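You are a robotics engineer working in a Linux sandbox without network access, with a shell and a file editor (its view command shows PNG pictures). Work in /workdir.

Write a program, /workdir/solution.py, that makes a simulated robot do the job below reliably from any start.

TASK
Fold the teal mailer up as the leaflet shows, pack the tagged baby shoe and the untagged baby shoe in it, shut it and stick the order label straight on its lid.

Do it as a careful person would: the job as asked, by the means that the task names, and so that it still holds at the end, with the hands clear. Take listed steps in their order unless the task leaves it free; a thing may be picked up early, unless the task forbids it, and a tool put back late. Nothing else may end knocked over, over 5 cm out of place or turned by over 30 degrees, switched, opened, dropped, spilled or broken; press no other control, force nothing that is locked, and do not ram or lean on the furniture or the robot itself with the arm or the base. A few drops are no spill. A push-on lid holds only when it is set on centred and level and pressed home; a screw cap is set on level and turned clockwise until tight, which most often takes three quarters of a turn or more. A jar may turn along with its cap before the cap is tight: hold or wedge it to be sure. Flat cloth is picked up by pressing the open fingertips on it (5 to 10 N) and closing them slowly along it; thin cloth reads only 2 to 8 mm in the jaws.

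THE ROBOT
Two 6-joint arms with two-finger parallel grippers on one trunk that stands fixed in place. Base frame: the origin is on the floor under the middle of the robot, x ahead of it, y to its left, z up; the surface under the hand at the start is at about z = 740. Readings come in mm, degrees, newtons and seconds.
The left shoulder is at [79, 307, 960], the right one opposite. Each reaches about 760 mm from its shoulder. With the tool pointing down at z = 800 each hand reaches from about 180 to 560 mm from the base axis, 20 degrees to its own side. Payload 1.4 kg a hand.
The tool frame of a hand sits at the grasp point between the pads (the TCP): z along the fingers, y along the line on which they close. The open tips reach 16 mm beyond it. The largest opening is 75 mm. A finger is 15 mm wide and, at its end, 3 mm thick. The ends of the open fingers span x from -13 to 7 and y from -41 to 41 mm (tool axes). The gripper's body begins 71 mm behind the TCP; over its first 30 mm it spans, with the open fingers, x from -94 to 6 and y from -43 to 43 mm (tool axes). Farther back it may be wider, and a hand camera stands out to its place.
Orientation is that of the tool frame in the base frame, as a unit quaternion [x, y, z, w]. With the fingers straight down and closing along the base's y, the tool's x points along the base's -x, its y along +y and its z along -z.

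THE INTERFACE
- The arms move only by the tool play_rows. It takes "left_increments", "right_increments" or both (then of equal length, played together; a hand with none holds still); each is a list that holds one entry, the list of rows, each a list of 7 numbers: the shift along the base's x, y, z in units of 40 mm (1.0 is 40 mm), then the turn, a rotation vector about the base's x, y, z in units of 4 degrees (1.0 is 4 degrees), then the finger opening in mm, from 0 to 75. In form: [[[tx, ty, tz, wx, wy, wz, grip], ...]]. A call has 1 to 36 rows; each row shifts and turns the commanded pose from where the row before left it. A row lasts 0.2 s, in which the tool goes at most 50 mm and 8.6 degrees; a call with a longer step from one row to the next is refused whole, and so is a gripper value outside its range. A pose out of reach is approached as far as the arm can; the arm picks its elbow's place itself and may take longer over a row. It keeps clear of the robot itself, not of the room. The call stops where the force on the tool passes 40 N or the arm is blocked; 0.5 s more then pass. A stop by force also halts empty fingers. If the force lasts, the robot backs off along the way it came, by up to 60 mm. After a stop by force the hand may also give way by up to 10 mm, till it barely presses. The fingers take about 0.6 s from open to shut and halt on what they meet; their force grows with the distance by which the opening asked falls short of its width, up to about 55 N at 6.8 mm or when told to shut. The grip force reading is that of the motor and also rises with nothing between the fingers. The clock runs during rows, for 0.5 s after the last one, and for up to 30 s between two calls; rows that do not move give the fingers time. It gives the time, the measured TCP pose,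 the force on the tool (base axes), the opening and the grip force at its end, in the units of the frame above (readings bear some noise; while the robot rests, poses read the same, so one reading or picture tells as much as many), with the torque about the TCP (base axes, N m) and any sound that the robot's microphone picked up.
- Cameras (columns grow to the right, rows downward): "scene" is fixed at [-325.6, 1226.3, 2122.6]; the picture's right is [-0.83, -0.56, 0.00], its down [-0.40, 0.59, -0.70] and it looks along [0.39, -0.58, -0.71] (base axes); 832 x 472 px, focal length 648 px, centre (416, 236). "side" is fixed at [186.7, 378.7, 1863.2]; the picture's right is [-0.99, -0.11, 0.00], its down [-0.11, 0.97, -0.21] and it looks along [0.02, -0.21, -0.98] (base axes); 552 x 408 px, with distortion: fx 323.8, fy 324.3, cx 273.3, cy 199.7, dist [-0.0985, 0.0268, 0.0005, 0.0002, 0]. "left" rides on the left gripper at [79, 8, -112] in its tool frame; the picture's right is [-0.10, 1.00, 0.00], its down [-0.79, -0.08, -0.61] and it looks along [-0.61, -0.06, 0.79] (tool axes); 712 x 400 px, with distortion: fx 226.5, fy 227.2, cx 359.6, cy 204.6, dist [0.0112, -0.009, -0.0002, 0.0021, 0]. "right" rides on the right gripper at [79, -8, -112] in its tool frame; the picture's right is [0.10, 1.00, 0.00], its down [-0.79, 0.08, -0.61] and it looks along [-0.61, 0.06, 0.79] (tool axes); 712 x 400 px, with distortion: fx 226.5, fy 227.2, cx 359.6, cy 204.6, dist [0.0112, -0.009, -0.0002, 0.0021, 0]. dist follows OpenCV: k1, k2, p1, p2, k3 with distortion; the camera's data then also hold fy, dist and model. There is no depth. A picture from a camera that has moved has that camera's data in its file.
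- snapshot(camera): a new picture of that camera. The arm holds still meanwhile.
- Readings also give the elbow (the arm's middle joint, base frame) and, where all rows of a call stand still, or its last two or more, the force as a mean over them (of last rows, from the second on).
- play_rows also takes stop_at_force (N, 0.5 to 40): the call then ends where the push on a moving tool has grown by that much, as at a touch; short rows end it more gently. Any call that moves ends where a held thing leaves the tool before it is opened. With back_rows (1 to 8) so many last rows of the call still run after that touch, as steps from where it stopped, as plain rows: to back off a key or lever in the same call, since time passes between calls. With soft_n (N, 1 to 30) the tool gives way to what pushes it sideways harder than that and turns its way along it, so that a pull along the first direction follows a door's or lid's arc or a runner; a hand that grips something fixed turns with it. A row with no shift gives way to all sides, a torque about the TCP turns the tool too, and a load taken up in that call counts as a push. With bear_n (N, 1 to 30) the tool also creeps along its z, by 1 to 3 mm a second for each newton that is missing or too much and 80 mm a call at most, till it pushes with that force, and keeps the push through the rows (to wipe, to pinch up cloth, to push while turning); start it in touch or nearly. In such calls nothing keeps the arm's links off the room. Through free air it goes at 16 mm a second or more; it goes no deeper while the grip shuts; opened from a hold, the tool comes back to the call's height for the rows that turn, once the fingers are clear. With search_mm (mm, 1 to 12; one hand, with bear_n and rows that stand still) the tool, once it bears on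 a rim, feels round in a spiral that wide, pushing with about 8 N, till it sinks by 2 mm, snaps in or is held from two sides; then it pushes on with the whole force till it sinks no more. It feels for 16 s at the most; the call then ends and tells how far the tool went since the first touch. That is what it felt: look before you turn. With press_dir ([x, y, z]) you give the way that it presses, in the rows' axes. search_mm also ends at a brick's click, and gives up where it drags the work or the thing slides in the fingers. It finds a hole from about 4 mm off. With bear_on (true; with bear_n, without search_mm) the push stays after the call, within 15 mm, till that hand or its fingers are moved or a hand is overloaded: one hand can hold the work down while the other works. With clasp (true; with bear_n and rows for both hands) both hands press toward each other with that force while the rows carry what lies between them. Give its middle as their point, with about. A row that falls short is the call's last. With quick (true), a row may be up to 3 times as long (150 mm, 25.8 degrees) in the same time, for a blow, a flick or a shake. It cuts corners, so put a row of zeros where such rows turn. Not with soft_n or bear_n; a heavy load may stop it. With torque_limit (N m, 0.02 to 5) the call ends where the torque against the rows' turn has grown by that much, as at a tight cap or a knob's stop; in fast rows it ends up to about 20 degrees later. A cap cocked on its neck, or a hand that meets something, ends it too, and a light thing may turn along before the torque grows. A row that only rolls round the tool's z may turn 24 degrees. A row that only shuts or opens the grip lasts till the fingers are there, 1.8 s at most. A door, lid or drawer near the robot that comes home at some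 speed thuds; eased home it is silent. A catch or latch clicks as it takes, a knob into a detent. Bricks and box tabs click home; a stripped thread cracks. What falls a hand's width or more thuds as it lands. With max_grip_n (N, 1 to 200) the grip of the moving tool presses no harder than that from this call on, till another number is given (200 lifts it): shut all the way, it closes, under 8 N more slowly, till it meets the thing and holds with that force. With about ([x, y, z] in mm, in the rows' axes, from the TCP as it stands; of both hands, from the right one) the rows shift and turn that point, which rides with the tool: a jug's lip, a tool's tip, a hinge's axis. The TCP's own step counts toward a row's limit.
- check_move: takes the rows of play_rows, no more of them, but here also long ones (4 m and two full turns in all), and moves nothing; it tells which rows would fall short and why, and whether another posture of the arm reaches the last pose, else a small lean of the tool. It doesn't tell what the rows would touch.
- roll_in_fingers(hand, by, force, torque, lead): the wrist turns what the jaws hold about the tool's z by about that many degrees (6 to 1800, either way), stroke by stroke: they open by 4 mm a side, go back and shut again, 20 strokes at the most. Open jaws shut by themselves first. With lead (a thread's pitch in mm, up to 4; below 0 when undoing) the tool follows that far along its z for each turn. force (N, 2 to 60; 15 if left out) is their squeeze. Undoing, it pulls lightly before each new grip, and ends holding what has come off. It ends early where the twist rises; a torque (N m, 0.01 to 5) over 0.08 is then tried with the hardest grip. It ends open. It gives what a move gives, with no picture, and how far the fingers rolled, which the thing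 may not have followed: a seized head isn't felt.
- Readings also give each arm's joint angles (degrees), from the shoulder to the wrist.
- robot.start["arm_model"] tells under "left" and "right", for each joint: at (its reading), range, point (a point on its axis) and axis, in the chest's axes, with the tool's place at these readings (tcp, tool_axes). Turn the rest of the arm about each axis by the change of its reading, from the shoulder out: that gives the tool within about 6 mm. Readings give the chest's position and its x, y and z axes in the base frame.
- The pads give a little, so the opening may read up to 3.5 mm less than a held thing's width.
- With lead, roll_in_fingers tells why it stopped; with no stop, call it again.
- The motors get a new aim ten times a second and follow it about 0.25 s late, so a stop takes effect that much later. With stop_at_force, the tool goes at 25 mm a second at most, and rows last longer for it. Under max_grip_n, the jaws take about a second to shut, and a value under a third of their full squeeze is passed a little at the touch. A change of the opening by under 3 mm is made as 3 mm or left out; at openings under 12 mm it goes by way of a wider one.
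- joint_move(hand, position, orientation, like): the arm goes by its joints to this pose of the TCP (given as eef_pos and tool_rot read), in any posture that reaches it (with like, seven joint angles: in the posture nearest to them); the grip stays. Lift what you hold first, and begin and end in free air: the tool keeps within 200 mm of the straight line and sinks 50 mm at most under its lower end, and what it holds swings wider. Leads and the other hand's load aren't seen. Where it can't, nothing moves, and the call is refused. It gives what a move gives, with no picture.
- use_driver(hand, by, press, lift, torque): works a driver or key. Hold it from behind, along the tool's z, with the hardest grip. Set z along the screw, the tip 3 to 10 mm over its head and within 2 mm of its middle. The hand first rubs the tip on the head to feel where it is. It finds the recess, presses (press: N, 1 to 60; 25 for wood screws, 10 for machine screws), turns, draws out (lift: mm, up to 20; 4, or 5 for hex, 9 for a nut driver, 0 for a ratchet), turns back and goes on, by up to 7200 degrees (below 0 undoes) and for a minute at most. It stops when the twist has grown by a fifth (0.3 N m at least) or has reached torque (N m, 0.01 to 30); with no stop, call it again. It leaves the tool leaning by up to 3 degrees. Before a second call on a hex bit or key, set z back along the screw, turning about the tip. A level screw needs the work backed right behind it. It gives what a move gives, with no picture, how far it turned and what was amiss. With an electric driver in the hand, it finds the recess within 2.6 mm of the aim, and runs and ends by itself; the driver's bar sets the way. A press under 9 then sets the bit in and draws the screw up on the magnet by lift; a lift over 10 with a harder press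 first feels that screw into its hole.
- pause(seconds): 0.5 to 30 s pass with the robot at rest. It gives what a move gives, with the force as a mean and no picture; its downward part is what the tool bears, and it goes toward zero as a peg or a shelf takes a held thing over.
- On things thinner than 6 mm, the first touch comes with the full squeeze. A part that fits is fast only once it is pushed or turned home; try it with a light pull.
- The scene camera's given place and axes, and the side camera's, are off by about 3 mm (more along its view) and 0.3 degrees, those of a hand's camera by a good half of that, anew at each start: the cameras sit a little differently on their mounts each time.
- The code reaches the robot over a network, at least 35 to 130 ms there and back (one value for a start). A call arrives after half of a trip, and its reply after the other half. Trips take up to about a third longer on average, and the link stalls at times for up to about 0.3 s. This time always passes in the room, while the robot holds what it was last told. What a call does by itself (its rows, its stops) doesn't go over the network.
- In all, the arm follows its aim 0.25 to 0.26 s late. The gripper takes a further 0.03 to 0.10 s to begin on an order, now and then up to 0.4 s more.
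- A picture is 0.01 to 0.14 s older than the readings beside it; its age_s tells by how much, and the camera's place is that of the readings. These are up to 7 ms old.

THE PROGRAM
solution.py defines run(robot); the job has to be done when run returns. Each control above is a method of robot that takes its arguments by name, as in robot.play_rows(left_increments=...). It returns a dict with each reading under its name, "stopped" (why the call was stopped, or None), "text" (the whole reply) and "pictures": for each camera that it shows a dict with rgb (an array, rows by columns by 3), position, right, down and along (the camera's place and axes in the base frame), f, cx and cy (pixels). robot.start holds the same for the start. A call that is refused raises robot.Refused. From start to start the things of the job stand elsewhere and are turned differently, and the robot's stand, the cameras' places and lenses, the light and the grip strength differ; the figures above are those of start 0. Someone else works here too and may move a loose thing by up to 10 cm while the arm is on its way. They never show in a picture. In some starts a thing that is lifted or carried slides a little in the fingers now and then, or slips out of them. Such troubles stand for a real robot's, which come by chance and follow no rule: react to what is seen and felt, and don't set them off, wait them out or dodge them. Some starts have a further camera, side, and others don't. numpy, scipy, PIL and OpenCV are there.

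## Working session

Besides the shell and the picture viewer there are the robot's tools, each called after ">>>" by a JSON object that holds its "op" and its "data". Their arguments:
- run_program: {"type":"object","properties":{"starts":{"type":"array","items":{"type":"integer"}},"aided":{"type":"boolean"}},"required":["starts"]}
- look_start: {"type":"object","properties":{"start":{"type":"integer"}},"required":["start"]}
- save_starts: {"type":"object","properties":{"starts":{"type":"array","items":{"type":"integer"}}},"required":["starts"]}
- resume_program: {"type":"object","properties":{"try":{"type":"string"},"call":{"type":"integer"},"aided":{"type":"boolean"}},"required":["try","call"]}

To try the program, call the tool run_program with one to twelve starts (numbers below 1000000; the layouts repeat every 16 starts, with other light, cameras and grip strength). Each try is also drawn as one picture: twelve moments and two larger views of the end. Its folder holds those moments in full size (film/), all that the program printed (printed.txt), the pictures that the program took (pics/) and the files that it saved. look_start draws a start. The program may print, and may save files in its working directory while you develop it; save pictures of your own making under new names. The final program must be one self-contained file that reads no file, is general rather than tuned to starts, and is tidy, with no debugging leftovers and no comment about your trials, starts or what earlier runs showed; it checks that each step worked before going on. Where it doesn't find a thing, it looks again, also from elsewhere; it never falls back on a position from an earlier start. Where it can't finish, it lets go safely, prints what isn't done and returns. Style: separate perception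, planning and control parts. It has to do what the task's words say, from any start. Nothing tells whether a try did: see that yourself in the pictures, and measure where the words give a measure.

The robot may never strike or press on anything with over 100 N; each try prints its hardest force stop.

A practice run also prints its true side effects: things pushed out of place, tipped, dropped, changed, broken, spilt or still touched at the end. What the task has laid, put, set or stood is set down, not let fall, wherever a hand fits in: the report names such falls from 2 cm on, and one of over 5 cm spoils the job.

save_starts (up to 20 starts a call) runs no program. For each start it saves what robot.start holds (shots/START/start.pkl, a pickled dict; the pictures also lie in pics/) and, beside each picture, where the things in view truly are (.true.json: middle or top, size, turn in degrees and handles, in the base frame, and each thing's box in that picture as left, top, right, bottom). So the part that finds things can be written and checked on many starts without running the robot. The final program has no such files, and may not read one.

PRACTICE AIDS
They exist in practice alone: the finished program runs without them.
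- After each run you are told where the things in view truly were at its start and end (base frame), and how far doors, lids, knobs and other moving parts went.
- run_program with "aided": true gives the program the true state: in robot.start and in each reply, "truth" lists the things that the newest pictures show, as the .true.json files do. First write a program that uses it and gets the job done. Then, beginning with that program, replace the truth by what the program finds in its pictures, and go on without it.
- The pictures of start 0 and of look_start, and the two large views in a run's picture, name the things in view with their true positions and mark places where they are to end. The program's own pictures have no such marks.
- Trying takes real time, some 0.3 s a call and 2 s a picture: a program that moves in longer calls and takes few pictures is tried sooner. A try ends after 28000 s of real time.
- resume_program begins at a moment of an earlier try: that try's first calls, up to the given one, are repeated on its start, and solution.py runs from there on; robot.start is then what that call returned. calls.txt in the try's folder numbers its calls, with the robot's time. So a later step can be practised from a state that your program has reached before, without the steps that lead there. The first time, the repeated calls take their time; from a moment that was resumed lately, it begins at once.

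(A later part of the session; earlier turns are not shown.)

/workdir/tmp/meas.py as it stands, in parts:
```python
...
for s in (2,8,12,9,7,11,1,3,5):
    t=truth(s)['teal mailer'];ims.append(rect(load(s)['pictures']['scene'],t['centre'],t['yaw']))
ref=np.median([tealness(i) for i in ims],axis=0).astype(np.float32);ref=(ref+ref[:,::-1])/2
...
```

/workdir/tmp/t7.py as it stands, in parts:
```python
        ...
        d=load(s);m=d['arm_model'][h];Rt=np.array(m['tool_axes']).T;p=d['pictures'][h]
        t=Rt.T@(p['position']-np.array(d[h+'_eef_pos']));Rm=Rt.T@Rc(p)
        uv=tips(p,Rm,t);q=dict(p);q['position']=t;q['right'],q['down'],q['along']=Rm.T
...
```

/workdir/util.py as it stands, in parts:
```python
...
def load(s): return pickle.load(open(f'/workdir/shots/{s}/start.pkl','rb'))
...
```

```bash
cd /workdir; mkdir -p src; cat > src/a_geometry.py <<'EOF'
import cv2
import numpy as np
from scipy.optimize import least_squares
from scipy.spatial.transform import Rotation

# =============================================================================
# Geometry (mm and degrees; poses are 4 x 4 matrices)
# =============================================================================

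X, Y, Z = np.eye(3)
HANDS = ("left", "right")
SIDE = {"left": 1, "right": -1}
TABLE_Z = 740.0


class Failed(Exception):
    """A step could not be done."""


def unit(v):
    v = np.asarray(v, float)
    return v / np.linalg.norm(v, axis=-1, keepdims=True)


def cosd(angle):
    return np.cos(np.radians(angle))


def sind(angle):
    return np.sin(np.radians(angle))


def wrap(angle):
    return (angle + 180.0) % 360.0 - 180.0


def pose(rotation=np.eye(3), position=(0, 0, 0)):
    matrix = np.eye(4)
    matrix[:3, :3] = rotation
    matrix[:3, 3] = position
    return matrix


def shift(x=0.0, y=0.0, z=0.0):
    return pose(position=(x, y, z))


def spin(vector):
    """Rotation matrix of a rotation vector in degrees."""
    return cv2.Rodrigues(np.radians(np.asarray(vector, float)))[0]


def spin_vector(rotation):
    return np.degrees(Rotation.from_matrix(rotation).as_rotvec())


def turn(axis, angle, about=(0, 0, 0)):
    rotation = spin(np.asarray(axis, float) * angle)
    return pose(rotation, np.asarray(about) - rotation @ about)


def invert(matrix):
    return pose(matrix[:3, :3].T, -matrix[:3, :3].T @ matrix[:3, 3])


def apply(matrix, points):
    return np.asarray(points, float) @ matrix[:3, :3].T + matrix[:3, 3]


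def planar(x, y, yaw):
    """Frame lying on the table."""
    return shift(x, y, TABLE_Z) @ turn(Z, yaw)


def heading(matrix):
    return np.degrees(np.arctan2(matrix[1, 0], matrix[0, 0]))


def gap(a, b):
    """Distance and angle between two poses."""
    return (np.linalg.norm(a[:3, 3] - b[:3, 3]),
            np.linalg.norm(spin_vector(b[:3, :3] @ a[:3, :3].T)))


def blend(a, b, t):
    rotation = spin(t * spin_vector(b[:3, :3] @ a[:3, :3].T)) @ a[:3, :3]
    return pose(rotation, a[:3, 3] + t * (b[:3, 3] - a[:3, 3]))


def place(rotation, tool_point, target):
    """Tool pose of this rotation that puts a point of the tool on the target."""
    return pose(rotation, np.asarray(target, float) - rotation @ tool_point)


# =============================================================================
# Arm kinematics
# =============================================================================

DOWN = np.diag([-1.0, 1.0, -1.0])
JOINT_RANGE = np.array([[-148, 173], [-88, 118], [22, 175], [-88, 88], [2, 178], [-118, 118.0]])
UPPER_ARM = 264.0
FOREARM = np.array([245.0, 0.0, 60.0])
WRIST = 74.0
WRIST_IN_TOOL = np.array([-44.0, 0.0, -166.3])


def arm_root(hand):
    return np.array([60.0, 300.0 * SIDE[hand], 960.0])


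def chain(hand, q):
    """Tool pose, and the places of shoulder, elbow and the two wrist joints."""
    side = SIDE[hand]
    swing = spin(Z * -side * q[0])
    shoulder = arm_root(hand) + swing @ (20.0, 0, 0)
    elbow = shoulder + swing @ spin(Y * q[1]) @ (0, 0, UPPER_ARM)
    wrist = elbow + swing @ spin(Y * (q[1] + q[2] - 90)) @ FOREARM
    pitched = swing @ spin(Y * (q[1] + q[2] + q[3] - 180))
    cross = wrist - pitched @ (0, 0, WRIST)
    rotation = pitched @ spin(X * side * (q[4] - 90)) @ spin(Z * side * q[5]) @ DOWN
    return pose(rotation, cross - rotation @ WRIST_IN_TOOL), np.array([shoulder, elbow, wrist, cross])


def forward(hand, q):
    return chain(hand, q)[0]


def inverse(hand, tool):
    """Joint angles for a tool pose; a pose beyond reach gives a straight elbow."""
    side = SIDE[hand]
    cross = apply(tool, WRIST_IN_TOOL) - arm_root(hand)
    azimuth = np.degrees(np.arctan2(cross[1], cross[0]))
    m = spin(Z * -azimuth) @ tool[:3, :3] @ DOWN
    lean = np.degrees(np.arcsin(np.clip(-m[1, 2], -1, 1)))
    pitch = np.degrees(np.arctan2(m[0, 2], m[2, 2]))
    roll = np.degrees(np.arctan2(m[1, 0], m[1, 1]))
    out = np.hypot(cross[0], cross[1]) - 20 + WRIST * sind(pitch)
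    up = cross[2] + WRIST * cosd(pitch)
    forearm = np.linalg.norm(FOREARM)
    bend = np.arccos(np.clip((out**2 + up**2 - UPPER_ARM**2 - forearm**2) / (2 * UPPER_ARM * forearm), -1, 1))
    shoulder = np.degrees(np.arctan2(out, up)
                          - np.arctan2(forearm * np.sin(bend), UPPER_ARM + forearm * np.cos(bend)))
    elbow = np.degrees(bend + np.arctan2(FOREARM[2], FOREARM[0]))
    return np.array([-side * azimuth, shoulder, elbow, pitch + 180 - shoulder - elbow,
                     90 + side * lean, side * roll])


def joint_margin(q):
    return min((q - JOINT_RANGE[:, 0]).min(), (JOINT_RANGE[:, 1] - q).min())


def gravity_torque(hand, q):
    """Rough torque (N m) of the arm's own weight on each joint."""
    tool, joints = chain(hand, q)
    swing = spin(Z * -SIDE[hand] * q[0])
    out = joints @ swing[:, 0]
    grip = apply(tool, (-44, 0, -100))
    masses = np.array([1.3, 1.0, 0.5, 1.0])
    places = np.array([out[:2].mean(), out[1:3].mean(), out[3], grip @ swing[:, 0]])
    pitching = [masses[i:] @ (places[i:] - out[i]) for i in range(3)]
    leaning = -SIDE[hand] * (grip - joints[3]) @ swing[:, 1] * cosd(q[1] + q[2] + q[3] - 180)
    return 0.00981 * np.array([0, *pitching, leaning, 0])


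class ArmModel:
    """Maps motor readings to the true poses of a hand and its camera."""

    PLAY = np.array([0.18, 0.06, 0.03, 0.08, 0.08, 0.08])
    PRIOR = np.array([0.0] * 12 + [0.05, 0.03, 0.25, 0.2])
    SPREAD = np.array([3.0] * 6 + [2.5] * 3 + [0.17] * 3 + [0.1] * 4)

    def __init__(self, hand, mount):
        self.hand = hand
        self.mount = mount
        self.params = self.PRIOR.copy()
        self.finger_shift = np.zeros(3)

    def joint_error(self, params, torque, lag):
        return params[:6] + np.r_[0, params[12:16], 0] * torque + self.PLAY * np.tanh(lag / 0.2)

    def camera_mount(self, params):
        return pose(spin(params[9:12]) @ self.mount[:3, :3], self.mount[:3, 3] + params[6:9])

    def camera(self, posture, params=None):
        params = self.params if params is None else params
        q, torque, lag = posture
        return forward(self.hand, q + self.joint_error(params, torque, lag)) @ self.camera_mount(params)

    def camera_in_tool(self):
        return shift(*self.finger_shift) @ self.mount

    def tool(self, posture):
        return self.camera(posture) @ invert(self.camera_in_tool())

    def joints(self, tool):
        """Motor angles at which the fingers truly take this pose."""
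        q = inverse(self.hand, tool @ self.camera_in_tool() @ invert(self.camera_mount(self.params)))
        return q - self.joint_error(self.params, gravity_torque(self.hand, q - self.params[:6]), 0.0)
EOF
cat > src/d_control.py <<'EOF'


# =============================================================================
# Control
# =============================================================================

class Arm:
    """What is known of one arm: its model, its readings and what it was last told."""

    DROOP = np.array([0.0, 0.3, -1.0, 1.1, 0.0, 0.0])
    FRICTION = np.array([0.3, 0.7, 0.45, 0.4, 0.45, 0.5])

    def __init__(self, hand, start):
        self.hand = hand
        self.reading = start
        tool = pose(np.array(start["arm_model"][hand]["tool_axes"]).T, start[hand + "_eef_pos"])
        self.model = ArmModel(hand, invert(tool) @ Picture(start["pictures"][hand]).pose)
        self.command = self.read_pose()
        self.opening = min(75.0, self.width)
        self.trim = np.zeros(6)
        self.slack = np.zeros(6)
        self.aim = self.posture()[0]

    def read_pose(self):
        return pose(Rotation.from_quat(self.reading[self.hand + "_tool_rot"]).as_matrix(),
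                    self.reading[self.hand + "_eef_pos"])

    def posture(self):
        q = inverse(self.hand, self.read_pose())
        return q, gravity_torque(self.hand, q), q - inverse(self.hand, self.command)

    @property
    def tool(self):
        """Where the fingers truly are."""
        return self.model.tool(self.posture())

    @property
    def goal(self):
        """Where the fingers were last sent."""
        return self.model.tool((self.aim, gravity_torque(self.hand, self.aim), 0.0))

    @property
    def width(self):
        return self.reading[self.hand + "_width"]

    @property
    def force(self):
        return np.array(self.reading[self.hand + "_force"])

    def row_to(self, q, opening):
        """Row that sends the joints to q, with their droop and friction made up for."""
        self.slack = np.clip(self.slack + (q - self.aim) / 0.3, -1, 1)
        self.aim = q
        self.opening = opening
        wanted = q - self.DROOP + self.FRICTION * self.slack + self.trim
        target = forward(self.hand, np.clip(wanted, JOINT_RANGE[:, 0] + 0.5, JOINT_RANGE[:, 1] - 0.5))
        step = (target[:3, 3] - self.command[:3, 3]) / 40
        twist = spin_vector(target[:3, :3] @ self.command[:3, :3].T) / 4
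        self.command = target
        return [float(v) for v in (*step, *twist, np.clip(opening, 0, 75))]

    def rebase(self):
        """After a stop the robot's command is where the arm stands."""
        self.command = self.read_pose()
        self.aim = self.posture()[0]
        self.trim[:] = 0
        self.slack[:] = 0


class Rig:
    """Both arms: moves through true poses, and pictures with true camera poses."""

    def __init__(self, robot):
        self.robot = robot
        self.arms = {hand: Arm(hand, robot.start) for hand in HANDS}
        self.cameras = list(robot.start["pictures"])

    def __getitem__(self, hand):
        return self.arms[hand]

    def take(self, reply):
        for arm in self.arms.values():
            arm.reading = reply
        return reply

    def snapshot(self, camera):
        picture = Picture(self.robot.snapshot(camera=camera)["pictures"][camera])
        if camera in HANDS:
            picture.taken_by(self[camera])
        return picture

    def play(self, tracks, **options):
        """Plays lists of (joint angles, opening), one per hand. False if the robot stopped early."""
        count = len(next(iter(tracks.values())))
        for first in range(0, count, 36):
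            rows = {hand + "_increments": [[self[hand].row_to(*step) for step in track[first:first + 36]]]
                    for hand, track in tracks.items()}
            reply = self.take(self.robot.play_rows(**rows, **options))
            if reply["stopped"] or "out of reach" in reply["text"]:
                for hand in tracks:
                    self[hand].rebase()
                return False
        return True

    def move(self, paths, speed=100.0, **options):
        """Goes through waypoints, each a tool pose or (pose, opening); the hands keep in step."""
        tracks = {hand: [] for hand in paths}
        last = {hand: (self[hand].goal, self[hand].opening) for hand in paths}
        for index in range(max(len(path) for path in paths.values())):
            ends = {}
            for hand, path in paths.items():
                end = path[index] if index < len(path) else last[hand]
                ends[hand] = end if isinstance(end, tuple) else (end, last[hand][1])
            gaps = np.array([gap(last[hand][0], ends[hand][0]) for hand in paths]).max(axis=0)
            count = int(max(1, np.ceil(gaps[0] / (0.2 * speed)), np.ceil(gaps[1] / min(6.0, 0.08 * speed))))
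            for hand in paths:
                for t in np.arange(1, count + 1) / count:
                    q = self[hand].model.joints(blend(last[hand][0], ends[hand][0], t))
                    if joint_margin(q) < -3:
                        raise Failed(f"the {hand} hand cannot reach where it is needed")
                    tracks[hand].append((q, last[hand][1] + t * (ends[hand][1] - last[hand][1])))
            last = ends
        return self.play(tracks, **options)

    def go(self, hand, *path, speed=100.0, **options):
        return self.move({hand: path}, speed, **options)

    def grip(self, hand, opening, **options):
        self.play({hand: [(self[hand].aim, opening)] * 2}, **options)
        return self[hand].width

    def settle(self, *hands, within=1.0, tries=4):
        """Trims the commands of free hands until they rest where they were sent."""
        for _ in range(tries):
            off = [self[hand] for hand in hands if gap(self[hand].tool, self[hand].goal)[0] > within]
            if not off:
                break
            for arm in off:
                arm.trim = np.clip(arm.trim + 0.9 * (arm.aim - arm.posture()[0]), -2.5, 2.5)
            self.play({arm.hand: [(arm.aim, arm.opening)] for arm in off})
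EOF
cat > src/b_mailer.py <<'EOF'


# =============================================================================
# The mailer (its frame: middle of the base, x to its right, y toward the lid)
# =============================================================================

CARD = 1.7
WALL_Y, WALL_H = 62.0, 58.1
SIDE_X, TOP_X, INNER_X, INNER_END = 85.9, 143.9, 148.6, 205.5
EAR_X, EAR_END = 83.3, 140.8
LID_Y, TUCK_Y, TUCK_END = 120.1, 241.8, 294.8
WING_X, WING_END = 77.4, 127.5

_FRONT = [(0, -108.8), (4.5, -109.7), (8.2, -112.2), (10.6, -115.8), (11.5, -120.1), (EAR_X, -120.1)]
_EAR = [(EAR_X, 118.9), (117, 116.4), (EAR_END, 103.1), (EAR_END, 64.0)]
_INNER = [(INNER_X, -59.7), (INNER_END, -56.9), (INNER_END, 56.9), (INNER_X, 59.7)]
_WING = [(80, 121.5), (95.6, 129.5), (107.6, 141.3), (118.9, 158.1), (WING_END, 175.3), (WING_END, 220),
         (WING_X, 237.8)]
_TUCK = [(73.4, TUCK_Y), (73.4, 273), (71, 283), (64.4, 290.9), (53, TUCK_END), (0, TUCK_END)]


def mirrored(half):
    """A symmetric outline from its right half, counter-clockwise."""
    half = np.array(half, float)
    return np.vstack([half, (half * (-1, 1))[::-1][half[::-1, 0] > 0]])


BLANK_OUTLINE = mirrored(_FRONT + [(x, -y) for x, y in _EAR] + [(TOP_X, -WALL_Y)] + _INNER + [(TOP_X, WALL_Y)]
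                         + _EAR[::-1] + _WING + _TUCK)
EOF
cat > src/c_perception.py <<'EOF'


# =============================================================================
# Perception
# =============================================================================

class Picture:
    """A picture with its camera's lens and pose."""

    def __init__(self, data):
        self.rgb = np.asarray(data["rgb"])
        self.height, self.width = self.rgb.shape[:2]
        self.focal = np.array([data["f"], data.get("fy", data["f"])], float)
        self.centre = np.array([data["cx"], data["cy"]], float)
        self.distortion = np.array(data.get("dist", np.zeros(5)), float)
        axes = np.array([data["right"], data["down"], data["along"]], float).T
        self.pose = pose(Rotation.from_matrix(axes).as_matrix(), data["position"])
        self.hand = self.posture = self.opening = None

    def taken_by(self, arm):
        self.hand, self.posture, self.opening = arm.hand, arm.posture(), arm.width
        self.pose = arm.model.camera(self.posture)

    def project(self, points, camera=None):
        """Pixels of points; those behind the camera or far off its axis come out far outside."""
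        local = apply(invert(self.pose if camera is None else camera), points)
        depth = np.maximum(local[..., 2], 1e-3)
        x, y = local[..., 0] / depth, local[..., 1] / depth
        k1, k2, p1, p2, k3 = self.distortion
        r2 = np.minimum(x * x + y * y, 3.6)
        radial = 1 + r2 * (k1 + r2 * (k2 + r2 * k3))
        xc, yc = np.clip(x, -2, 2), np.clip(y, -2, 2)
        u = x * radial + 2 * p1 * xc * yc + p2 * (r2 + 2 * xc * xc)
        v = y * radial + p1 * (r2 + 2 * yc * yc) + 2 * p2 * xc * yc
        return np.clip(np.stack([u, v], -1) * self.focal + self.centre, -2e4, 2e4)

    def rays(self, pixels, camera=None):
        lens = np.array([[self.focal[0], 0, self.centre[0]], [0, self.focal[1], self.centre[1]], [0, 0, 1]])
        flat = cv2.undistortPoints(np.asarray(pixels, float).reshape(-1, 1, 2), lens, self.distortion)[:, 0]
        return unit(np.c_[flat, np.ones(len(flat))] @ (self.pose if camera is None else camera)[:3, :3].T)

    def at_height(self, pixels, z):
        rays = self.rays(pixels)
        return self.pose[:3, 3] + rays * ((z - self.pose[2, 3]) / rays[:, 2:])

    def inside(self, pixels, border=4):
        return ((pixels >= border) & (pixels <= np.array([self.width, self.height]) - 1 - border)).all(-1)


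def sample(image, pixels):
    """Bilinear values of an image on a two-dimensional array of pixels."""
    pixels = pixels.astype(np.float32)
    return cv2.remap(image, pixels[..., 0], pixels[..., 1], cv2.INTER_LINEAR, borderMode=cv2.BORDER_REPLICATE)


def tealness(rgb):
    rgb = rgb.astype(np.float32)
    return (rgb[..., 1] + rgb[..., 2]) / 2 - rgb[..., 0]


def outline_samples(polygon, spacing=4.0):
    """Points along a counter-clockwise polygon, with their outward normals."""
    points, normals = [], []
    for a, b in zip(polygon, np.roll(polygon, -1, axis=0)):
        length = np.linalg.norm(b - a)
        if length >= 6:
            along = (b - a) / length
            for distance in np.linspace(2.5, length - 2.5, max(1, int(length / spacing))):
                points.append([*(a + along * distance), 0])
                normals.append([along[1], -along[0], 0])
    return np.array(points), np.array(normals)


def edge_normals(picture, camera, points, normals, tangents):
    """Pixels of edge points, and the unit image normals that point out of the shape."""
    pixels = picture.project(points, camera)
    along = picture.project(points + tangents, camera) - pixels
    across = np.c_[along[:, 1], -along[:, 0]] / (np.linalg.norm(along, axis=1, keepdims=True) + 1e-9)
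    outward = ((picture.project(points + normals, camera) - pixels) * across).sum(1)
    return pixels, across * np.sign(outward)[:, None]


def find_edges(image, pixels, normals, span, level=0.0, contrast=12.0):
    """Searches along the normals for a fall from above the level to below it."""
    offsets = np.arange(-span - 3, span + 3.01, 0.5)
    profile = sample(image, pixels[:, None] + normals[:, None] * offsets[None, :, None]) - level
    fall = (profile[:, 4:-8] - profile[:, 8:-4]) * ((profile[:, :-12] > contrast) & (profile[:, 12:] < -contrast))
    best = np.clip(fall.argmax(1), 1, fall.shape[1] - 2)
    before, peak, after = (fall[np.arange(len(best)), best + k] for k in (-1, 0, 1))
    found = (peak > 0.7 * contrast) & (before > 0) & (after > 0)
    fraction = np.clip(0.5 * (before - after) / (before - 2 * peak + after - 1e-6), -1, 1)
    return pixels + normals * (offsets[best + 6] + 0.5 * fraction)[:, None], found


def robust_steps(residuals, count, scale, damping, rounds=4):
    """Gauss-Newton from zero with Cauchy weights; gives the solution and its residuals."""
    x = np.zeros(count)
    for _ in range(rounds):
        r = residuals(x)
        jacobian = np.array([(residuals(x + 1e-3 * e) - r) / 1e-3 for e in np.eye(count)]).T
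        weight = 1 / (1 + (r / scale) ** 2)
        x = x - np.linalg.solve(jacobian.T @ (jacobian * weight[:, None]) + np.diag(damping),
                                jacobian.T @ (weight * r) + damping * x)
    return x, residuals(x)


def fit_blank(picture, camera, spans=(25, 16, 10, 6, 4, 3, 3)):
    """Pose of the camera over the flat blank and the outline points that it sees, or None."""
    image = cv2.GaussianBlur(tealness(picture.rgb), (0, 0), 0.6)
    points, normals = outline_samples(BLANK_OUTLINE)
    tangents = np.cross(Z, normals)
    for span in spans:
        facing = ((camera[:3, 3] - points) * normals).sum(1) > 0
        points[:, 2] = np.where(facing, CARD / 2, CARD)
        pixels, across = edge_normals(picture, camera, points, normals, tangents)
        edges, found = find_edges(image, pixels, across, span)
        found &= picture.inside(pixels)
        if found.sum() < 40:
            return None

        def moved(x):
            return pose(spin(x[:3]) @ camera[:3, :3], camera[:3, 3] + x[3:])

        step, errors = robust_steps(
            lambda x: ((picture.project(points[found], moved(x)) - edges[found]) * across[found]).sum(1),
            6, span / 5, np.array([0.03] * 3 + [0.003] * 3))
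        camera = moved(step)
    good = np.abs(errors) < 1.0
    return (camera, points[found][good]) if good.sum() >= 60 and good.mean() > 0.75 else None


FINGERTIPS = np.array([[5.5, -39.7, 16.0], [5.5, 39.7, 16.0]])


def fingertip_pixels(picture, mount):
    """Pixels of the two open fingertips in a hand camera's picture."""
    image = picture.rgb.max(2).astype(np.float32)
    tips = []
    for u, v in np.round(picture.project(FINGERTIPS, mount)).astype(int):
        patch = cv2.resize(image[v - 14:v + 22, u - 18:u + 18], None, fx=4, fy=4, interpolation=cv2.INTER_CUBIC)
        level = (np.percentile(patch[-40:], 15) + np.median(patch[:24])) / 2
        labels = cv2.connectedComponents((patch < level).astype(np.uint8))[1]
        rows, columns = np.nonzero(labels == np.bincount(labels[-8:].ravel(), minlength=2)[1:].argmax() + 1)
        if len(rows) < 100:
            return np.full((2, 2), np.nan)
        near = (rows >= rows.min() + 6) & (rows < rows.min() + 22)
        tips.append([u - 18.5 + (columns[near].mean() + 0.5) / 4, v - 14.5 + rows.min() / 4])
    return np.array(tips)


def calibrate_fingers(model, pictures):
    """Finds where the camera sits relative to the fingertips."""
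    tips = np.nanmedian([fingertip_pixels(p, model.mount) for p in pictures], axis=0)
    model.finger_shift = least_squares(
        lambda x: np.r_[(pictures[0].project(FINGERTIPS, shift(*x) @ model.mount) - tips).ravel() / 0.3, x / 2.5],
        np.zeros(3)).x


def calibrate_arms(models, views, blank):
    """Fits both arm models and the blank's frame to views (picture, camera over the blank, points)."""
    size = len(ArmModel.PRIOR)
    seen = [(picture, points[::len(points) // 16], camera) for picture, camera, points in views]
    seen = [(picture, points, picture.project(points, camera)) for picture, points, camera in seen]
    start = np.array([blank[0, 3], blank[1, 3], heading(blank)])

    def residuals(x):
        params = dict(zip(HANDS, x[3:].reshape(2, size)))
        frame = planar(*x[:3])
        errors = [(picture.project(apply(frame, points),
                                   models[picture.hand].camera(picture.posture, params[picture.hand]))
                   - pixels).ravel() * 4 / np.sqrt(len(points)) for picture, points, pixels in seen]
        priors = [(params[hand] - ArmModel.PRIOR) / ArmModel.SPREAD for hand in HANDS]
        return np.concatenate(errors + priors + [(x[:3] - start) / (6, 6, 1)])

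    fit = least_squares(residuals, np.concatenate([start] + [models[hand].params for hand in HANDS]), max_nfev=8)
    for hand, params in zip(HANDS, fit.x[3:].reshape(2, size)):
        models[hand].params = params
    return planar(*fit.x[:3]), np.sqrt(2 * fit.cost / len(views)) / 4
EOF
cat > build.py <<'EOF'
import glob,sys
open('/workdir/lib.py','w').write(''.join(open(f).read() for f in sorted(glob.glob('/workdir/src/*.py'))))
EOF
python3 build.py; cat > tmp/t8.py <<'EOF'
import sys;sys.path.insert(0,'/workdir')
from lib import *;import pickle,time
np.set_printoptions(suppress=True,precision=2,linewidth=170)
log,moves=pickle.load(open('runs/005_start3/log.pkl','rb'))
st=pickle.load(open('shots/3/start.pkl','rb'));c,y=pickle.load(open('tmp/poses.pkl','rb'))[3]
arms={h:Arm(h,st) for h in HANDS};B=planar(c[0],c[1],y)
qc={(m[1],m[4]['clock']):pose(m[3],m[2]) for m in moves};views=[];t=time.time()
for h,rd,r in log:
    a=arms[h];a.reading=rd;a.command=qc[(h,rd['clock'])];p=Picture(r['pictures'][h]);p.taken_by(a)
    f=fit_blank(p,invert(B)@p.pose)
    if f and p.opening>70: views.append((p,*f))
print(len(views),time.time()-t)
M={h:arms[h].model for h in HANDS}
def check():
    for h in HANDS:
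        e=np.array([(B@c@invert(M[h].camera_in_tool()))[:3,3]-M[h].tool(p.posture)[:3,3] for p,c,_ in views if p.hand==h]);print(h,M[h].params,M[h].finger_shift,'rms',np.sqrt((e**2).mean(0)))
for h in HANDS: calibrate_fingers(M[h],[v[0] for v in views if v[0].hand==h])
B,e=calibrate_arms(M,views[::4],B);print(B[:2,3],heading(B),e,time.time()-t);check()
B,e=calibrate_arms(M,views,planar(c[0],c[1],y));print(B[:2,3],heading(B),e,time.time()-t);check()
pickle.dump(({h:(M[h].params,M[h].finger_shift) for h in HANDS},B),open('tmp/cal3.pkl','wb'))
EOF
python3 tmp/t8.py
```

```text
44 1.2118453979492188
[429.76 -50.94] -87.97359912918999 0.687587597891625 1.8341867923736572
left [ 0.85 -0.6  -0.3  -1.31 -0.05  4.29 -3.77  1.78  3.44  0.05 -0.13 -0.03  0.03  0.16  0.17  0.23] [-5.    2.1   4.16] rms [1.08 0.82 1.06]
right [-0.34  0.4  -0.41  1.42  1.48 -4.43 -0.24 -0.93 -0.92 -0.14 -0.33 -0.    0.01 -0.01  0.27  0.21] [-1.58 -0.38 -0.2 ] rms [1.   0.53 0.87]
[430.98 -50.91] -87.72706729153764 1.3375439622063987 2.8632664680480957
left [ 0.53 -0.67 -0.   -1.12 -0.44  4.34 -3.62  1.67  3.67 -0.16 -0.19 -0.03  0.06  0.02  0.2   0.38] [-5.    2.1   4.16] rms [0.87 0.75 0.73]
right [-0.47  0.27  0.31  1.7   1.23 -4.86 -0.5  -0.38 -0.43  0.   -0.18 -0.01  0.04 -0.23  0.22  0.19] [-1.58 -0.38 -0.2 ] rms [0.93 0.52 0.81]
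```

```bash
cd /workdir; cat > dev.py <<'EOF'
from lib import *
import pickle,time
np.set_printoptions(suppress=True,precision=1,linewidth=200)
def facing(z,x):
    z=unit(z);x=unit(np.asarray(x,float)-z*(z@x));return np.array([x,np.cross(z,x),z]).T
SHORT={'front wall':'F','back wall':'B','lid':'lid','tuck flap':'T'}
for s in('left','right'):
    for k,v in (('front ear','fe'),('back ear','be'),('outer wall','o'),('wall top','t'),('inner wall','i'),('lid wing','w')): SHORT[s+' '+k]=s[0].upper()+v
class Dev(Rig):
    def __init__(s,robot,cal='/workdir/tmp/cal3.pkl'):
        super().__init__(robot);s.pics=[];s.lines=[]
        if cal:
            P,s.B=pickle.load(open(cal,'rb'))
            for h in HANDS: s[h].model.params,s[h].model.finger_shift=P[h]
    def say(s,*a):
        s.lines.append(' '.join(str(x) for x in a));open('log.txt','w').write('\n'.join(s.lines)+'\n')
    def take(s,reply):
        extra=[f'{k}: {v}' for k,v in reply.items() if not k.startswith(('left_','right_','chest','text','clock','truth','pictures','stopped')) and 'joints allow' not in k]
        if reply['stopped'] or extra: s.say('  !',reply['clock'],reply['stopped'],extra)
        s.clock=reply['clock']
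        return super().take(reply)
    def at(s,R,tp,p): return s.B@place(R,np.asarray(tp,float),p)
    def rep(s,h,tp,tag=''):
        a=s[h];iB=invert(s.B)
        s.say(tag,h[0],'goal',apply(iB@a.goal,tp),'is',apply(iB@a.tool,tp),'F',iB[:3,:3]@a.force,'w',a.width)
    def look(s,*cams,tag=''):
        T={}
        for c in cams:
            r=s.robot.snapshot(camera=c);p=Picture(r['pictures'][c])
            if c in HANDS:p.taken_by(s[c])
            s.pics.append((tag,c,p,r.get('truth'),{h:(s[h].tool,s[h].width) for h in HANDS}))
            for t in r.get('truth',[]): T[t['name']]=t
        s.T=T;m=T.get('teal mailer',{})
        s.ang={SHORT[n[12:]]:t['now'] for n,t in T.items() if 'now' in t}
        s.say('LOOK',len(s.pics)-len(cams),tag,m.get('centre'),m.get('yaw'),'tilt',m.get('tilt'),{k:round(v) for k,v in s.ang.items() if abs(v)>0.9})
    def done(s): pickle.dump(s.pics,open('pics.pkl','wb'))
EOF
cat > solution.py <<'EOF'
import sys
sys.path.insert(0,'/workdir')
from dev import *
def run(robot):
    r=Dev(robot)
    try: exp(r)
    finally: r.done()
def exp(r):
    tip=[0,0,16]
    RH=facing([sind(30),0,-cosd(30)],-Y)
    r.go('right',pose(DOWN,[330,-250,930]),speed=150)
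    r.go('left',(r.at(RH,tip,[-20,10,60]),0),speed=150);r.rep('left',tip)
    r.go('left',r.at(RH,tip,[-20,10,12]),speed=30);r.rep('left',tip);r.settle('left');r.rep('left',tip,'settled')
    for z in (6,2,-2,-6,-10,-15,-20):
        r.go('left',r.at(RH,tip,[-20,10,z]),speed=20);r.rep('left',tip)
    th=15
    RF=facing([0,sind(th),-cosd(th)],X);tp=[0,37.5,16]
    r.go('right',r.at(RF,tp,[50,-130,80]),speed=150);r.rep('right',tp)
    r.go('right',r.at(RF,tp,[50,-130,10]),speed=30);r.rep('right',tp);r.settle('right');r.rep('right',tp,'settled')
    for z in (4,0,-4):
        r.go('right',r.at(RF,tp,[50,-130,z]),speed=20);r.rep('right',tp)
    r.look('right','side')
    for y in (-125,-120,-115,-110):
        r.go('right',r.at(RF,tp,[50,y,-3]),speed=20);r.rep('right',tp)
    r.look('right','side')
    for a in (3,8,15,25,40,60):
        r.go('right',r.at(RF,tp,[50,-62-48*cosd(a),48*sind(a)]),speed=20);r.rep('right',tp)
        if a>10:r.look('right')
    r.look('scene','left')
    r.go('right',r.at(RF,tp,[50,-115,45]),speed=30);r.look('right',tag='released 60')
    r.go('right',r.at(RF,tp,[50,-62,42]),speed=30);r.rep('right',tp);r.look('right',tag='90')
    r.go('right',r.at(RF,tp,[50,-115,45]),speed=30);r.look('right',tag='released 90')
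    r.go('right',r.at(RF,tp,[50,-50,40]),speed=30);r.rep('right',tp);r.look('right',tag='110')
    r.go('right',r.at(RF,tp,[50,-115,45]),speed=30);r.look('right',tag='released 110')
    r.take(r.robot.pause(seconds=20));r.look('right','scene',tag='20s')
EOF
cat > show.py <<'EOF'
import sys,glob,pickle,cv2,numpy as np
sys.path.insert(0,'/workdir')
run=sorted(glob.glob('/workdir/runs/*'))[-1] if sys.argv[1]=='-' else glob.glob(f'/workdir/runs/{sys.argv[1]}*')[0]
P=pickle.load(open(run+'/pics.pkl','rb'));ims=[]
for k in sys.argv[2:]:
    tag,c,p=P[int(k)][:3];im=p.rgb[:,:,::-1]
    if c in('left','right'): im=im[::-1,::-1][100:400,106:606]
    else:
        u,v=p.project(np.array([420,-20,800.])).astype(int);w=int(p.focal[0]/np.linalg.norm(p.pose[:3,3]-[420,-20,800])*290);hh=int(w*.6)
        im=cv2.resize(cv2.getRectSubPix(np.ascontiguousarray(im),(2*w,2*hh),(float(u),float(v))),(500,300),interpolation=cv2.INTER_CUBIC)
    im=(255*(im/255.)**.8).astype(np.uint8).copy();cv2.putText(im,f'{k} {c} {tag}',(4,14),0,.5,(0,255,255),1);ims.append(im)
n=3 if len(ims)!=4 else 2
while len(ims)%n and len(ims)>n: ims.append(ims[0]*0)
cv2.imwrite('/workdir/tmp/o.png',np.vstack([np.hstack(ims[i:i+n]) for i in range(0,len(ims),n)]))
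EOF
```

```text
(no output)
```

>>> {"op": "run_program", "data": {"starts": [3], "aided": true}}

```text
start 3: the program ran to its end; ended at 72 s after 54 calls; force stops 0; side effects: mailer is still touched; picture: runs/006_start3/film.png
truly, at the start (base frame, mm): teal mailer middle [431.0, -43.0, 741.0], turned -87.0 degrees; tagged baby shoe middle [430.0, 258.0, 761.0], turned 87.0 degrees; teal mailer inside top [435.0, -43.0, 742.0], turned -87.0 degrees; untagged baby shoe middle [610.0, 205.0, 761.0], turned -59.0 degrees; order label middle [542.0, -427.0, 815.0], turned -55.0 degrees; teal mailer right front ear middle [347.0, -159.0, 741.0], turned to -0.0 degrees (shut 90.0, open 0.0); teal mailer left front ear middle [335.0, 63.0, 741.0], turned to -0.0 degrees (shut 90.0, open 0.0); teal mailer right wall top middle [439.0, -189.0, 741.0], turned to 0.0 degrees (shut 90.0, open 0.0); teal mailer right outer wall middle [437.0, -158.0, 741.0], turned to 0.0 degrees (shut 90.0, open 0.0); teal mailer right inner wall middle [440.0, -220.0, 741.0], turned to 0.0 degrees (shut 90.0, open 0.0); teal mailer left wall top middle [423.0, 103.0, 741.0], turned to 0.0 degrees (shut 90.0, open 0.0); teal mailer left inner wall middle [421.0, 134.0, 741.0], turned to 0.0 degrees (shut 90.0, open 0.0); teal mailer left outer wall middle [425.0, 72.0, 741.0], turned to 0.0 degrees (shut 90.0, open 0.0); teal mailer front wall middle [340.0, -48.0, 741.0], turned to 0.0 degrees (shut 90.0, open 0.0); teal mailer right back ear middle [526.0, -149.0, 741.0], turned to 0.0 degrees (shut 90.0, open 0.0); teal mailer left back ear middle [514.0, 73.0, 741.0], turned to 0.0 degrees (shut 90.0, open 0.0)
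truly, at the end (base frame, mm): teal mailer middle [436.0, -49.0, 741.0], turned -86.0 degrees; tagged baby shoe middle [430.0, 258.0, 761.0], turned 87.0 degrees; teal mailer inside top [440.0, -49.0, 742.0], turned -86.0 degrees; untagged baby shoe middle [610.0, 205.0, 761.0], turned -59.0 degrees; order label middle [542.0, -427.0, 815.0], turned -55.0 degrees; teal mailer front wall middle [346.0, -55.0, 741.0], turned to 0.0 degrees (shut 90.0, open 0.0); teal mailer back wall middle [527.0, -42.0, 741.0], turned to 0.0 degrees (shut 90.0, open 0.0); teal mailer left outer wall middle [428.0, 66.0, 741.0], turned to 0.0 degrees (shut 90.0, open 0.0); teal mailer right front ear middle [355.0, -166.0, 741.0], turned to 0.0 degrees (shut 90.0, open 0.0); teal mailer left back ear middle [517.0, 68.0, 741.0], turned to 0.0 degrees (shut 90.0, open 0.0); teal mailer left wall top middle [426.0, 97.0, 741.0], turned to -0.0 degrees (shut 90.0, open 0.0); teal mailer left front ear middle [339.0, 55.0, 741.0], turned to 0.0 degrees (shut 90.0, open 0.0); teal mailer right outer wall middle [444.0, -164.0, 741.0], turned to 0.0 degrees (shut 90.0, open 0.0); teal mailer left inner wall middle [423.0, 128.0, 741.0], turned to -0.0 degrees (shut 90.0, open 0.0); teal mailer right wall top middle [447.0, -195.0, 741.0], turned to -0.0 degrees (shut 90.0, open 0.0); teal mailer right back ear middle [533.0, -153.0, 741.0], turned to 0.0 degrees (shut 90.0, open 0.0)
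truly, parts that move: teal mailer right front ear turns from 90 (shut) to 0 (open) degrees: -0 at the start, -0 to -0 on the way, 0 at the end; teal mailer left front ear turns from 90 (shut) to 0 (open) degrees: -0 at the start, -0 to -0 on the way, 0 at the end; teal mailer right wall top turns from 90 (shut) to 0 (open) degrees: 0 at the start, 0 to 0 on the way, -0 at the end; teal mailer right outer wall turns from 90 (shut) to 0 (open) degrees: 0 at the start, 0 to 0 on the way, 0 at the end; teal mailer right inner wall turns from 90 (shut) to 0 (open) degrees: 0 at the start, 0 to 0 on the way, -0 at the end; teal mailer left wall top turns from 90 (shut) to 0 (open) degrees: 0 at the start, 0 to 0 on the way, -0 at the end; teal mailer left inner wall turns from 90 (shut) to 0 (open) degrees: 0 at the start, 0 to 0 on the way, -0 at the end; teal mailer left outer wall turns from 90 (shut) to 0 (open) degrees: 0 at the start, 0 to 0 on the way, 0 at the end
```

```bash
cd /workdir; cat $(ls -d runs/* | tail -1)/log.txt
```

```text
 l goal [-20.  10.  60.] is [-20.6   7.8  59.4] F [-1.4 -3.   0.3] w 0.0
 l goal [-20.  10.  12.] is [-20.3   9.   11.8] F [ 1.  -0.1 -0.2] w 0.0
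settled l goal [-20.  10.  12.] is [-19.6  10.5  12. ] F [-0.6 -2.1  1.7] w 0.0
 l goal [-20.  10.   6.] is [-20.8   8.6   6.2] F [-0.3 -1.9  0.5] w 0.0
 l goal [-20.  10.   2.] is [-21.2   9.9   3.5] F [-1.3 -2.6  1. ] w 0.0
 l goal [-20.  10.  -2.] is [-20.7   9.6   3.2] F [-1.8 -2.5  2. ] w 0.0
 l goal [-20.  10.  -6.] is [-19.    9.8   3.1] F [-2.  -3.2  3.5] w 0.0
 l goal [-20.  10. -10.] is [-19.   10.7   2.9] F [-3.5 -3.8  5.6] w 0.0
 l goal [-20.  10. -15.] is [-17.2  10.4   2.7] F [-3.  -3.7  5.2] w 0.0
 l goal [-20.  10. -20.] is [-16.2  11.3   2.5] F [-3.  -2.2  6. ] w 0.0
 r goal [  50.  -130.1   80. ] is [  50.5 -131.5   77.7] F [-0.4  1.2  1.1] w 75.0
 r goal [  50.  -130.1   10. ] is [  52.2 -132.5    8. ] F [-0.2  0.8  0.5] w 75.0
settled r goal [  50.  -130.1   10. ] is [  47.7 -128.9   10.8] F [-0.6 -0.8  0.5] w 75.0
 r goal [  50.  -130.1    4. ] is [  48.1 -130.     6.6] F [-0.6 -0.1  0.4] w 75.0
 r goal [  50.  -130.1   -0. ] is [  48.6 -129.7    1.9] F [-0.2 -1.5  0.5] w 75.0
 r goal [  50.  -130.1   -4. ] is [  47.8 -129.3    0.3] F [0.4 0.4 3.5] w 74.9
LOOK 0  [433.0, -47.0, 741.0] -87.0 tilt 0 {}
 r goal [  50.  -125.1   -3. ] is [  48.9 -123.9    0.1] F [ 0.7 -1.2  0.1] w 75.0
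 r goal [  50.  -120.1   -3. ] is [  49.8 -121.8    0.4] F [ 1.1 -1.3  0. ] w 75.0
 r goal [  50.  -115.1   -3. ] is [  50.8 -118.9    0.4] F [-0.2 -2.5  1. ] w 75.0
 r goal [  50.  -110.1   -3. ] is [  51.8 -116.6    0.3] F [ 0.3 -2.4  0.5] w 75.0
LOOK 2  [436.0, -48.0, 741.0] -86.0 tilt 0 {}
 r goal [  50.  -110.     2.5] is [  52.1 -116.4    2. ] F [-0.9 -1.6 -0.8] w 75.0
 r goal [  50.  -109.6    6.6] is [  46.6 -110.     9.7] F [-0.7  0.5 -1. ] w 75.0
 r goal [  50.  -108.4   12.4] is [  47.  -108.9   13.9] F [-0.2 -0.6 -1.2] w 75.0
LOOK 4  [436.0, -49.0, 741.0] -86.0 tilt 0 {}
 r goal [  50.  -105.6   20.3] is [  46.5 -105.7   21.7] F [-0.  -0.9 -1.9] w 75.0
LOOK 5  [436.0, -49.0, 741.0] -86.0 tilt 0 {}
 r goal [ 50.  -98.8  30.8] is [ 46.4 -98.9  32.6] F [-0.7 -1.1 -0.2] w 75.0
LOOK 6  [436.0, -49.0, 741.0] -86.0 tilt 0 {}
 r goal [ 50.  -86.1  41.5] is [ 47.5 -85.2  43.4] F [-0.2 -0.6 -1. ] w 75.0
LOOK 7  [436.0, -49.0, 741.0] -86.0 tilt 0 {}
LOOK 8  [436.0, -49.0, 741.0] -86.0 tilt 0 {}
LOOK 10 released 60 [436.0, -49.0, 741.0] -86.0 tilt 0 {}
 r goal [ 50.  -62.1  42. ] is [ 48.3 -60.   46.1] F [ 0.4 -1.8  1.1] w 75.0
LOOK 11 90 [436.0, -49.0, 741.0] -86.0 tilt 0 {}
LOOK 12 released 90 [436.0, -49.0, 741.0] -86.0 tilt 0 {}
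 r goal [ 50.  -50.1  40. ] is [ 48.  -48.3  44.1] F [ 0.7 -1.6  1.3] w 75.0
LOOK 13 110 [436.0, -49.0, 741.0] -86.0 tilt 0 {}
LOOK 14 released 110 [436.0, -49.0, 741.0] -86.0 tilt 0 {}
LOOK 15 20s [436.0, -49.0, 741.0] -86.0 tilt 0 {}
```

```bash
cd /workdir; python3 show.py - 0 2 4 7 8 9
```

```text
(no output)
```

View /workdir/tmp/o.png

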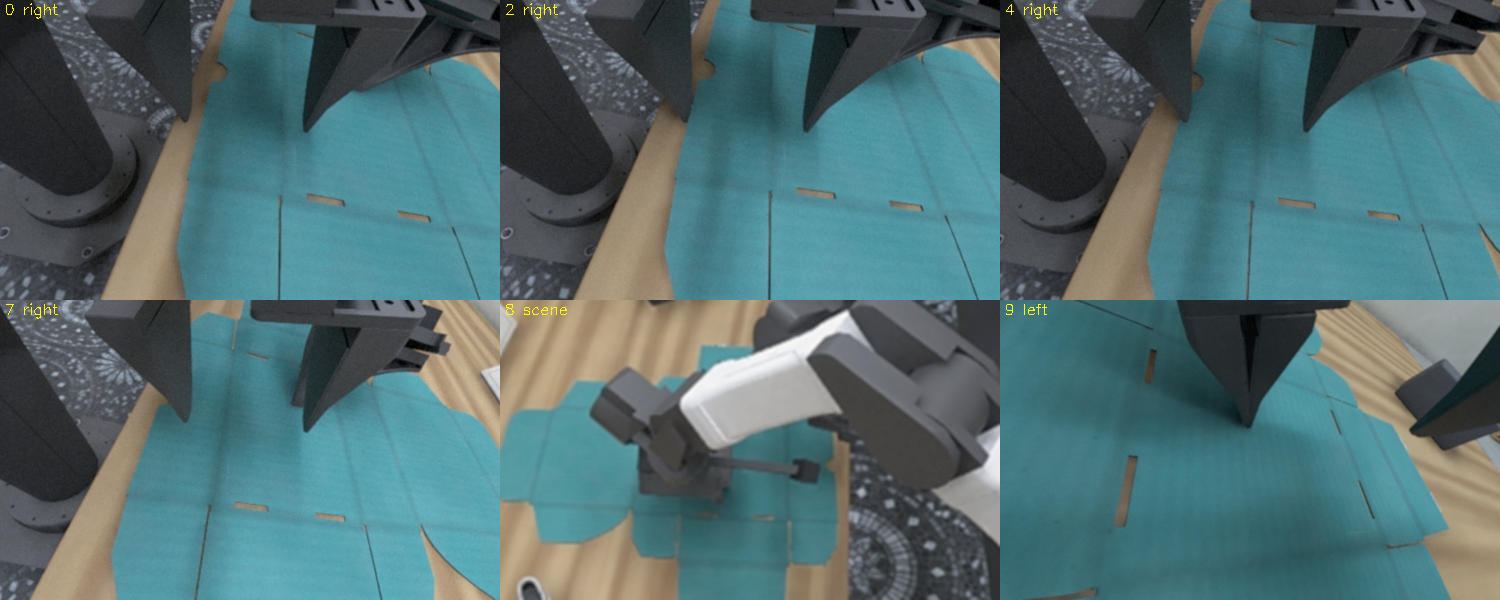

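```bash
cd /workdir; cat > tmp/t9.py <<'EOF'
import sys;sys.path.insert(0,'/workdir')
from lib import *;import pickle
np.set_printoptions(suppress=True,precision=2,linewidth=170)
log,moves=pickle.load(open('runs/005_start3/log.pkl','rb'))
def jac(h,q):
    T=forward(h,q);J=[]
    for e in np.eye(6):
        U=forward(h,q+e*.01);J.append(np.r_[(U[:3,3]-T[:3,3])/1000,np.radians(spin_vector(U[:3,:3]@T[:3,:3].T))]/np.radians(.01))
    return np.array(J).T
for h in HANDS:
    L=[];Tq=[];G=[]
    for tag,hh,p,Rm,rd in moves:
        if hh!=h: continue
        if tag=='' and p[2]==765: break
        q=inverse(h,pose(Rotation.from_quat(rd[h+'_tool_rot']).as_matrix(),rd[h+'_eef_pos']))
        L.append(q-inverse(h,pose(Rm,p)));Tq.append(jac(h,q).T@np.r_[rd[h+'_force'],rd[h+'_torque']]);G.append(gravity_torque(h,q))
    L,Tq,G=map(np.array,(L,Tq,G))
    for j in range(6):
        A=np.c_[np.radians(L[:,j]),np.ones(len(L)),G[:,j]];k=np.linalg.lstsq(A,Tq[:,j],rcond=None)[0]
        print(h,j,k,'res',(A@k-Tq[:,j]).std().round(2),'sd',Tq[:,j].std().round(2),'lag',L[:,j].mean().round(2),L[:,j].std().round(2))
EOF
python3 tmp/t9.py
```

```text
left 0 [12.29 -0.08  0.  ] res 0.24 sd 0.25 lag 0.28 0.29
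left 1 [-10.92  -0.46   0.05] res 0.35 sd 0.39 lag 0.06 0.77
left 2 [43.83 -0.32  0.03] res 0.54 sd 0.72 lag 0.38 0.62
left 3 [-24.59   0.52  -0.91] res 0.47 sd 0.54 lag -0.15 0.46
left 4 [-2.39  0.02  0.36] res 0.09 sd 0.09 lag 0.67 0.51
left 5 [ 1.92 -0.02  0.  ] res 0.07 sd 0.07 lag 0.37 0.4
right 0 [11.82  0.09  0.  ] res 0.28 sd 0.28 lag -0.11 0.27
right 1 [-3.21 -0.49  0.06] res 0.38 sd 0.39 lag 0.49 0.73
right 2 [23.52 -5.79  1.27] res 0.59 sd 0.7 lag -1.11 0.77
right 3 [-22.16   0.65  -0.37] res 0.44 sd 0.5 lag 1.23 0.55
right 4 [ 2.01 -0.01 -0.24] res 0.1 sd 0.11 lag 0.15 0.37
right 5 [2.53 0.01 0.  ] res 0.06 sd 0.06 lag -0.29 0.42
```

```bash
cd /workdir; python3 - <<'EOF'
s=open('dev.py').read()
s=s.replace("'w',a.width)","'w',a.width,'lag',a.posture()[2]);s.raw.append((h,a.posture(),a.force,a.reading[h+'_torque']))").replace("s.pics=[];","s.pics=[];s.raw=[];").replace("open('pics.pkl','wb'))","open('pics.pkl','wb'));pickle.dump(s.raw,open('raw.pkl','wb'))")
open('dev.py','w').write(s)
s=open('solution.py').read()
s=s[:s.index('def exp')]+'''def exp(r):
    tip=[0,0,16]
    RH=facing([sind(20),0,-cosd(20)],-Y)
    r.go('right',pose(DOWN,[330,-250,930]),speed=150)
    r.go('left',(r.at(RH,tip,[-20,10,60]),0),speed=150)
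    r.go('left',r.at(RH,tip,[-20,10,8]),speed=30);r.settle('left')
    for z in (-10,-20,-30,-40,-50,-60):
        r.go('left',r.at(RH,tip,[-20,10,z]),speed=20);r.rep('left',tip)
    th=15
    RF=facing([0,sind(th),-cosd(th)],X);tp=[0,37.5,16]
    r.go('right',r.at(RF,tp,[50,-130,80]),speed=150)
    r.go('right',r.at(RF,tp,[50,-130,10]),speed=30);r.settle('right')
    r.go('right',r.at(RF,tp,[50,-130,-4]),speed=20);r.rep('right',tp)
    r.look('right')
    for y in (-115,-105,-95):
        r.go('right',r.at(RF,tp,[50,y,-3]),speed=20);r.rep('right',tp)
    r.look('right')
    for y,z in ((-95,4),(-95,10),(-95,18),(-95,26),(-86,40)):
        r.go('right',r.at(RF,tp,[50,y,z]),speed=20);r.rep('right',tp)
        r.look('right')
    r.look('scene','left');r.rep('left',tip)
    if r.ang.get('F',0)<5: return
    r.go('right',r.at(RF,tp,[50,-115,45]),speed=30);r.look('right',tag='released 60')
    r.go('right',r.at(RF,tp,[50,-62,42]),speed=30);r.rep('right',tp);r.look('right',tag='90')
    r.go('right',r.at(RF,tp,[50,-115,45]),speed=30);r.look('right',tag='released 90')
    r.go('right',r.at(RF,tp,[50,-45,35]),speed=30);r.rep('right',tp);r.look('right',tag='110')
    r.go('right',r.at(RF,tp,[50,-115,45]),speed=30);r.look('right',tag='released 110')
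    r.take(r.robot.pause(seconds=20));r.look('right','scene',tag='20s')
'''
open('solution.py','w').write(s)
EOF
```

```text
(no output)
```

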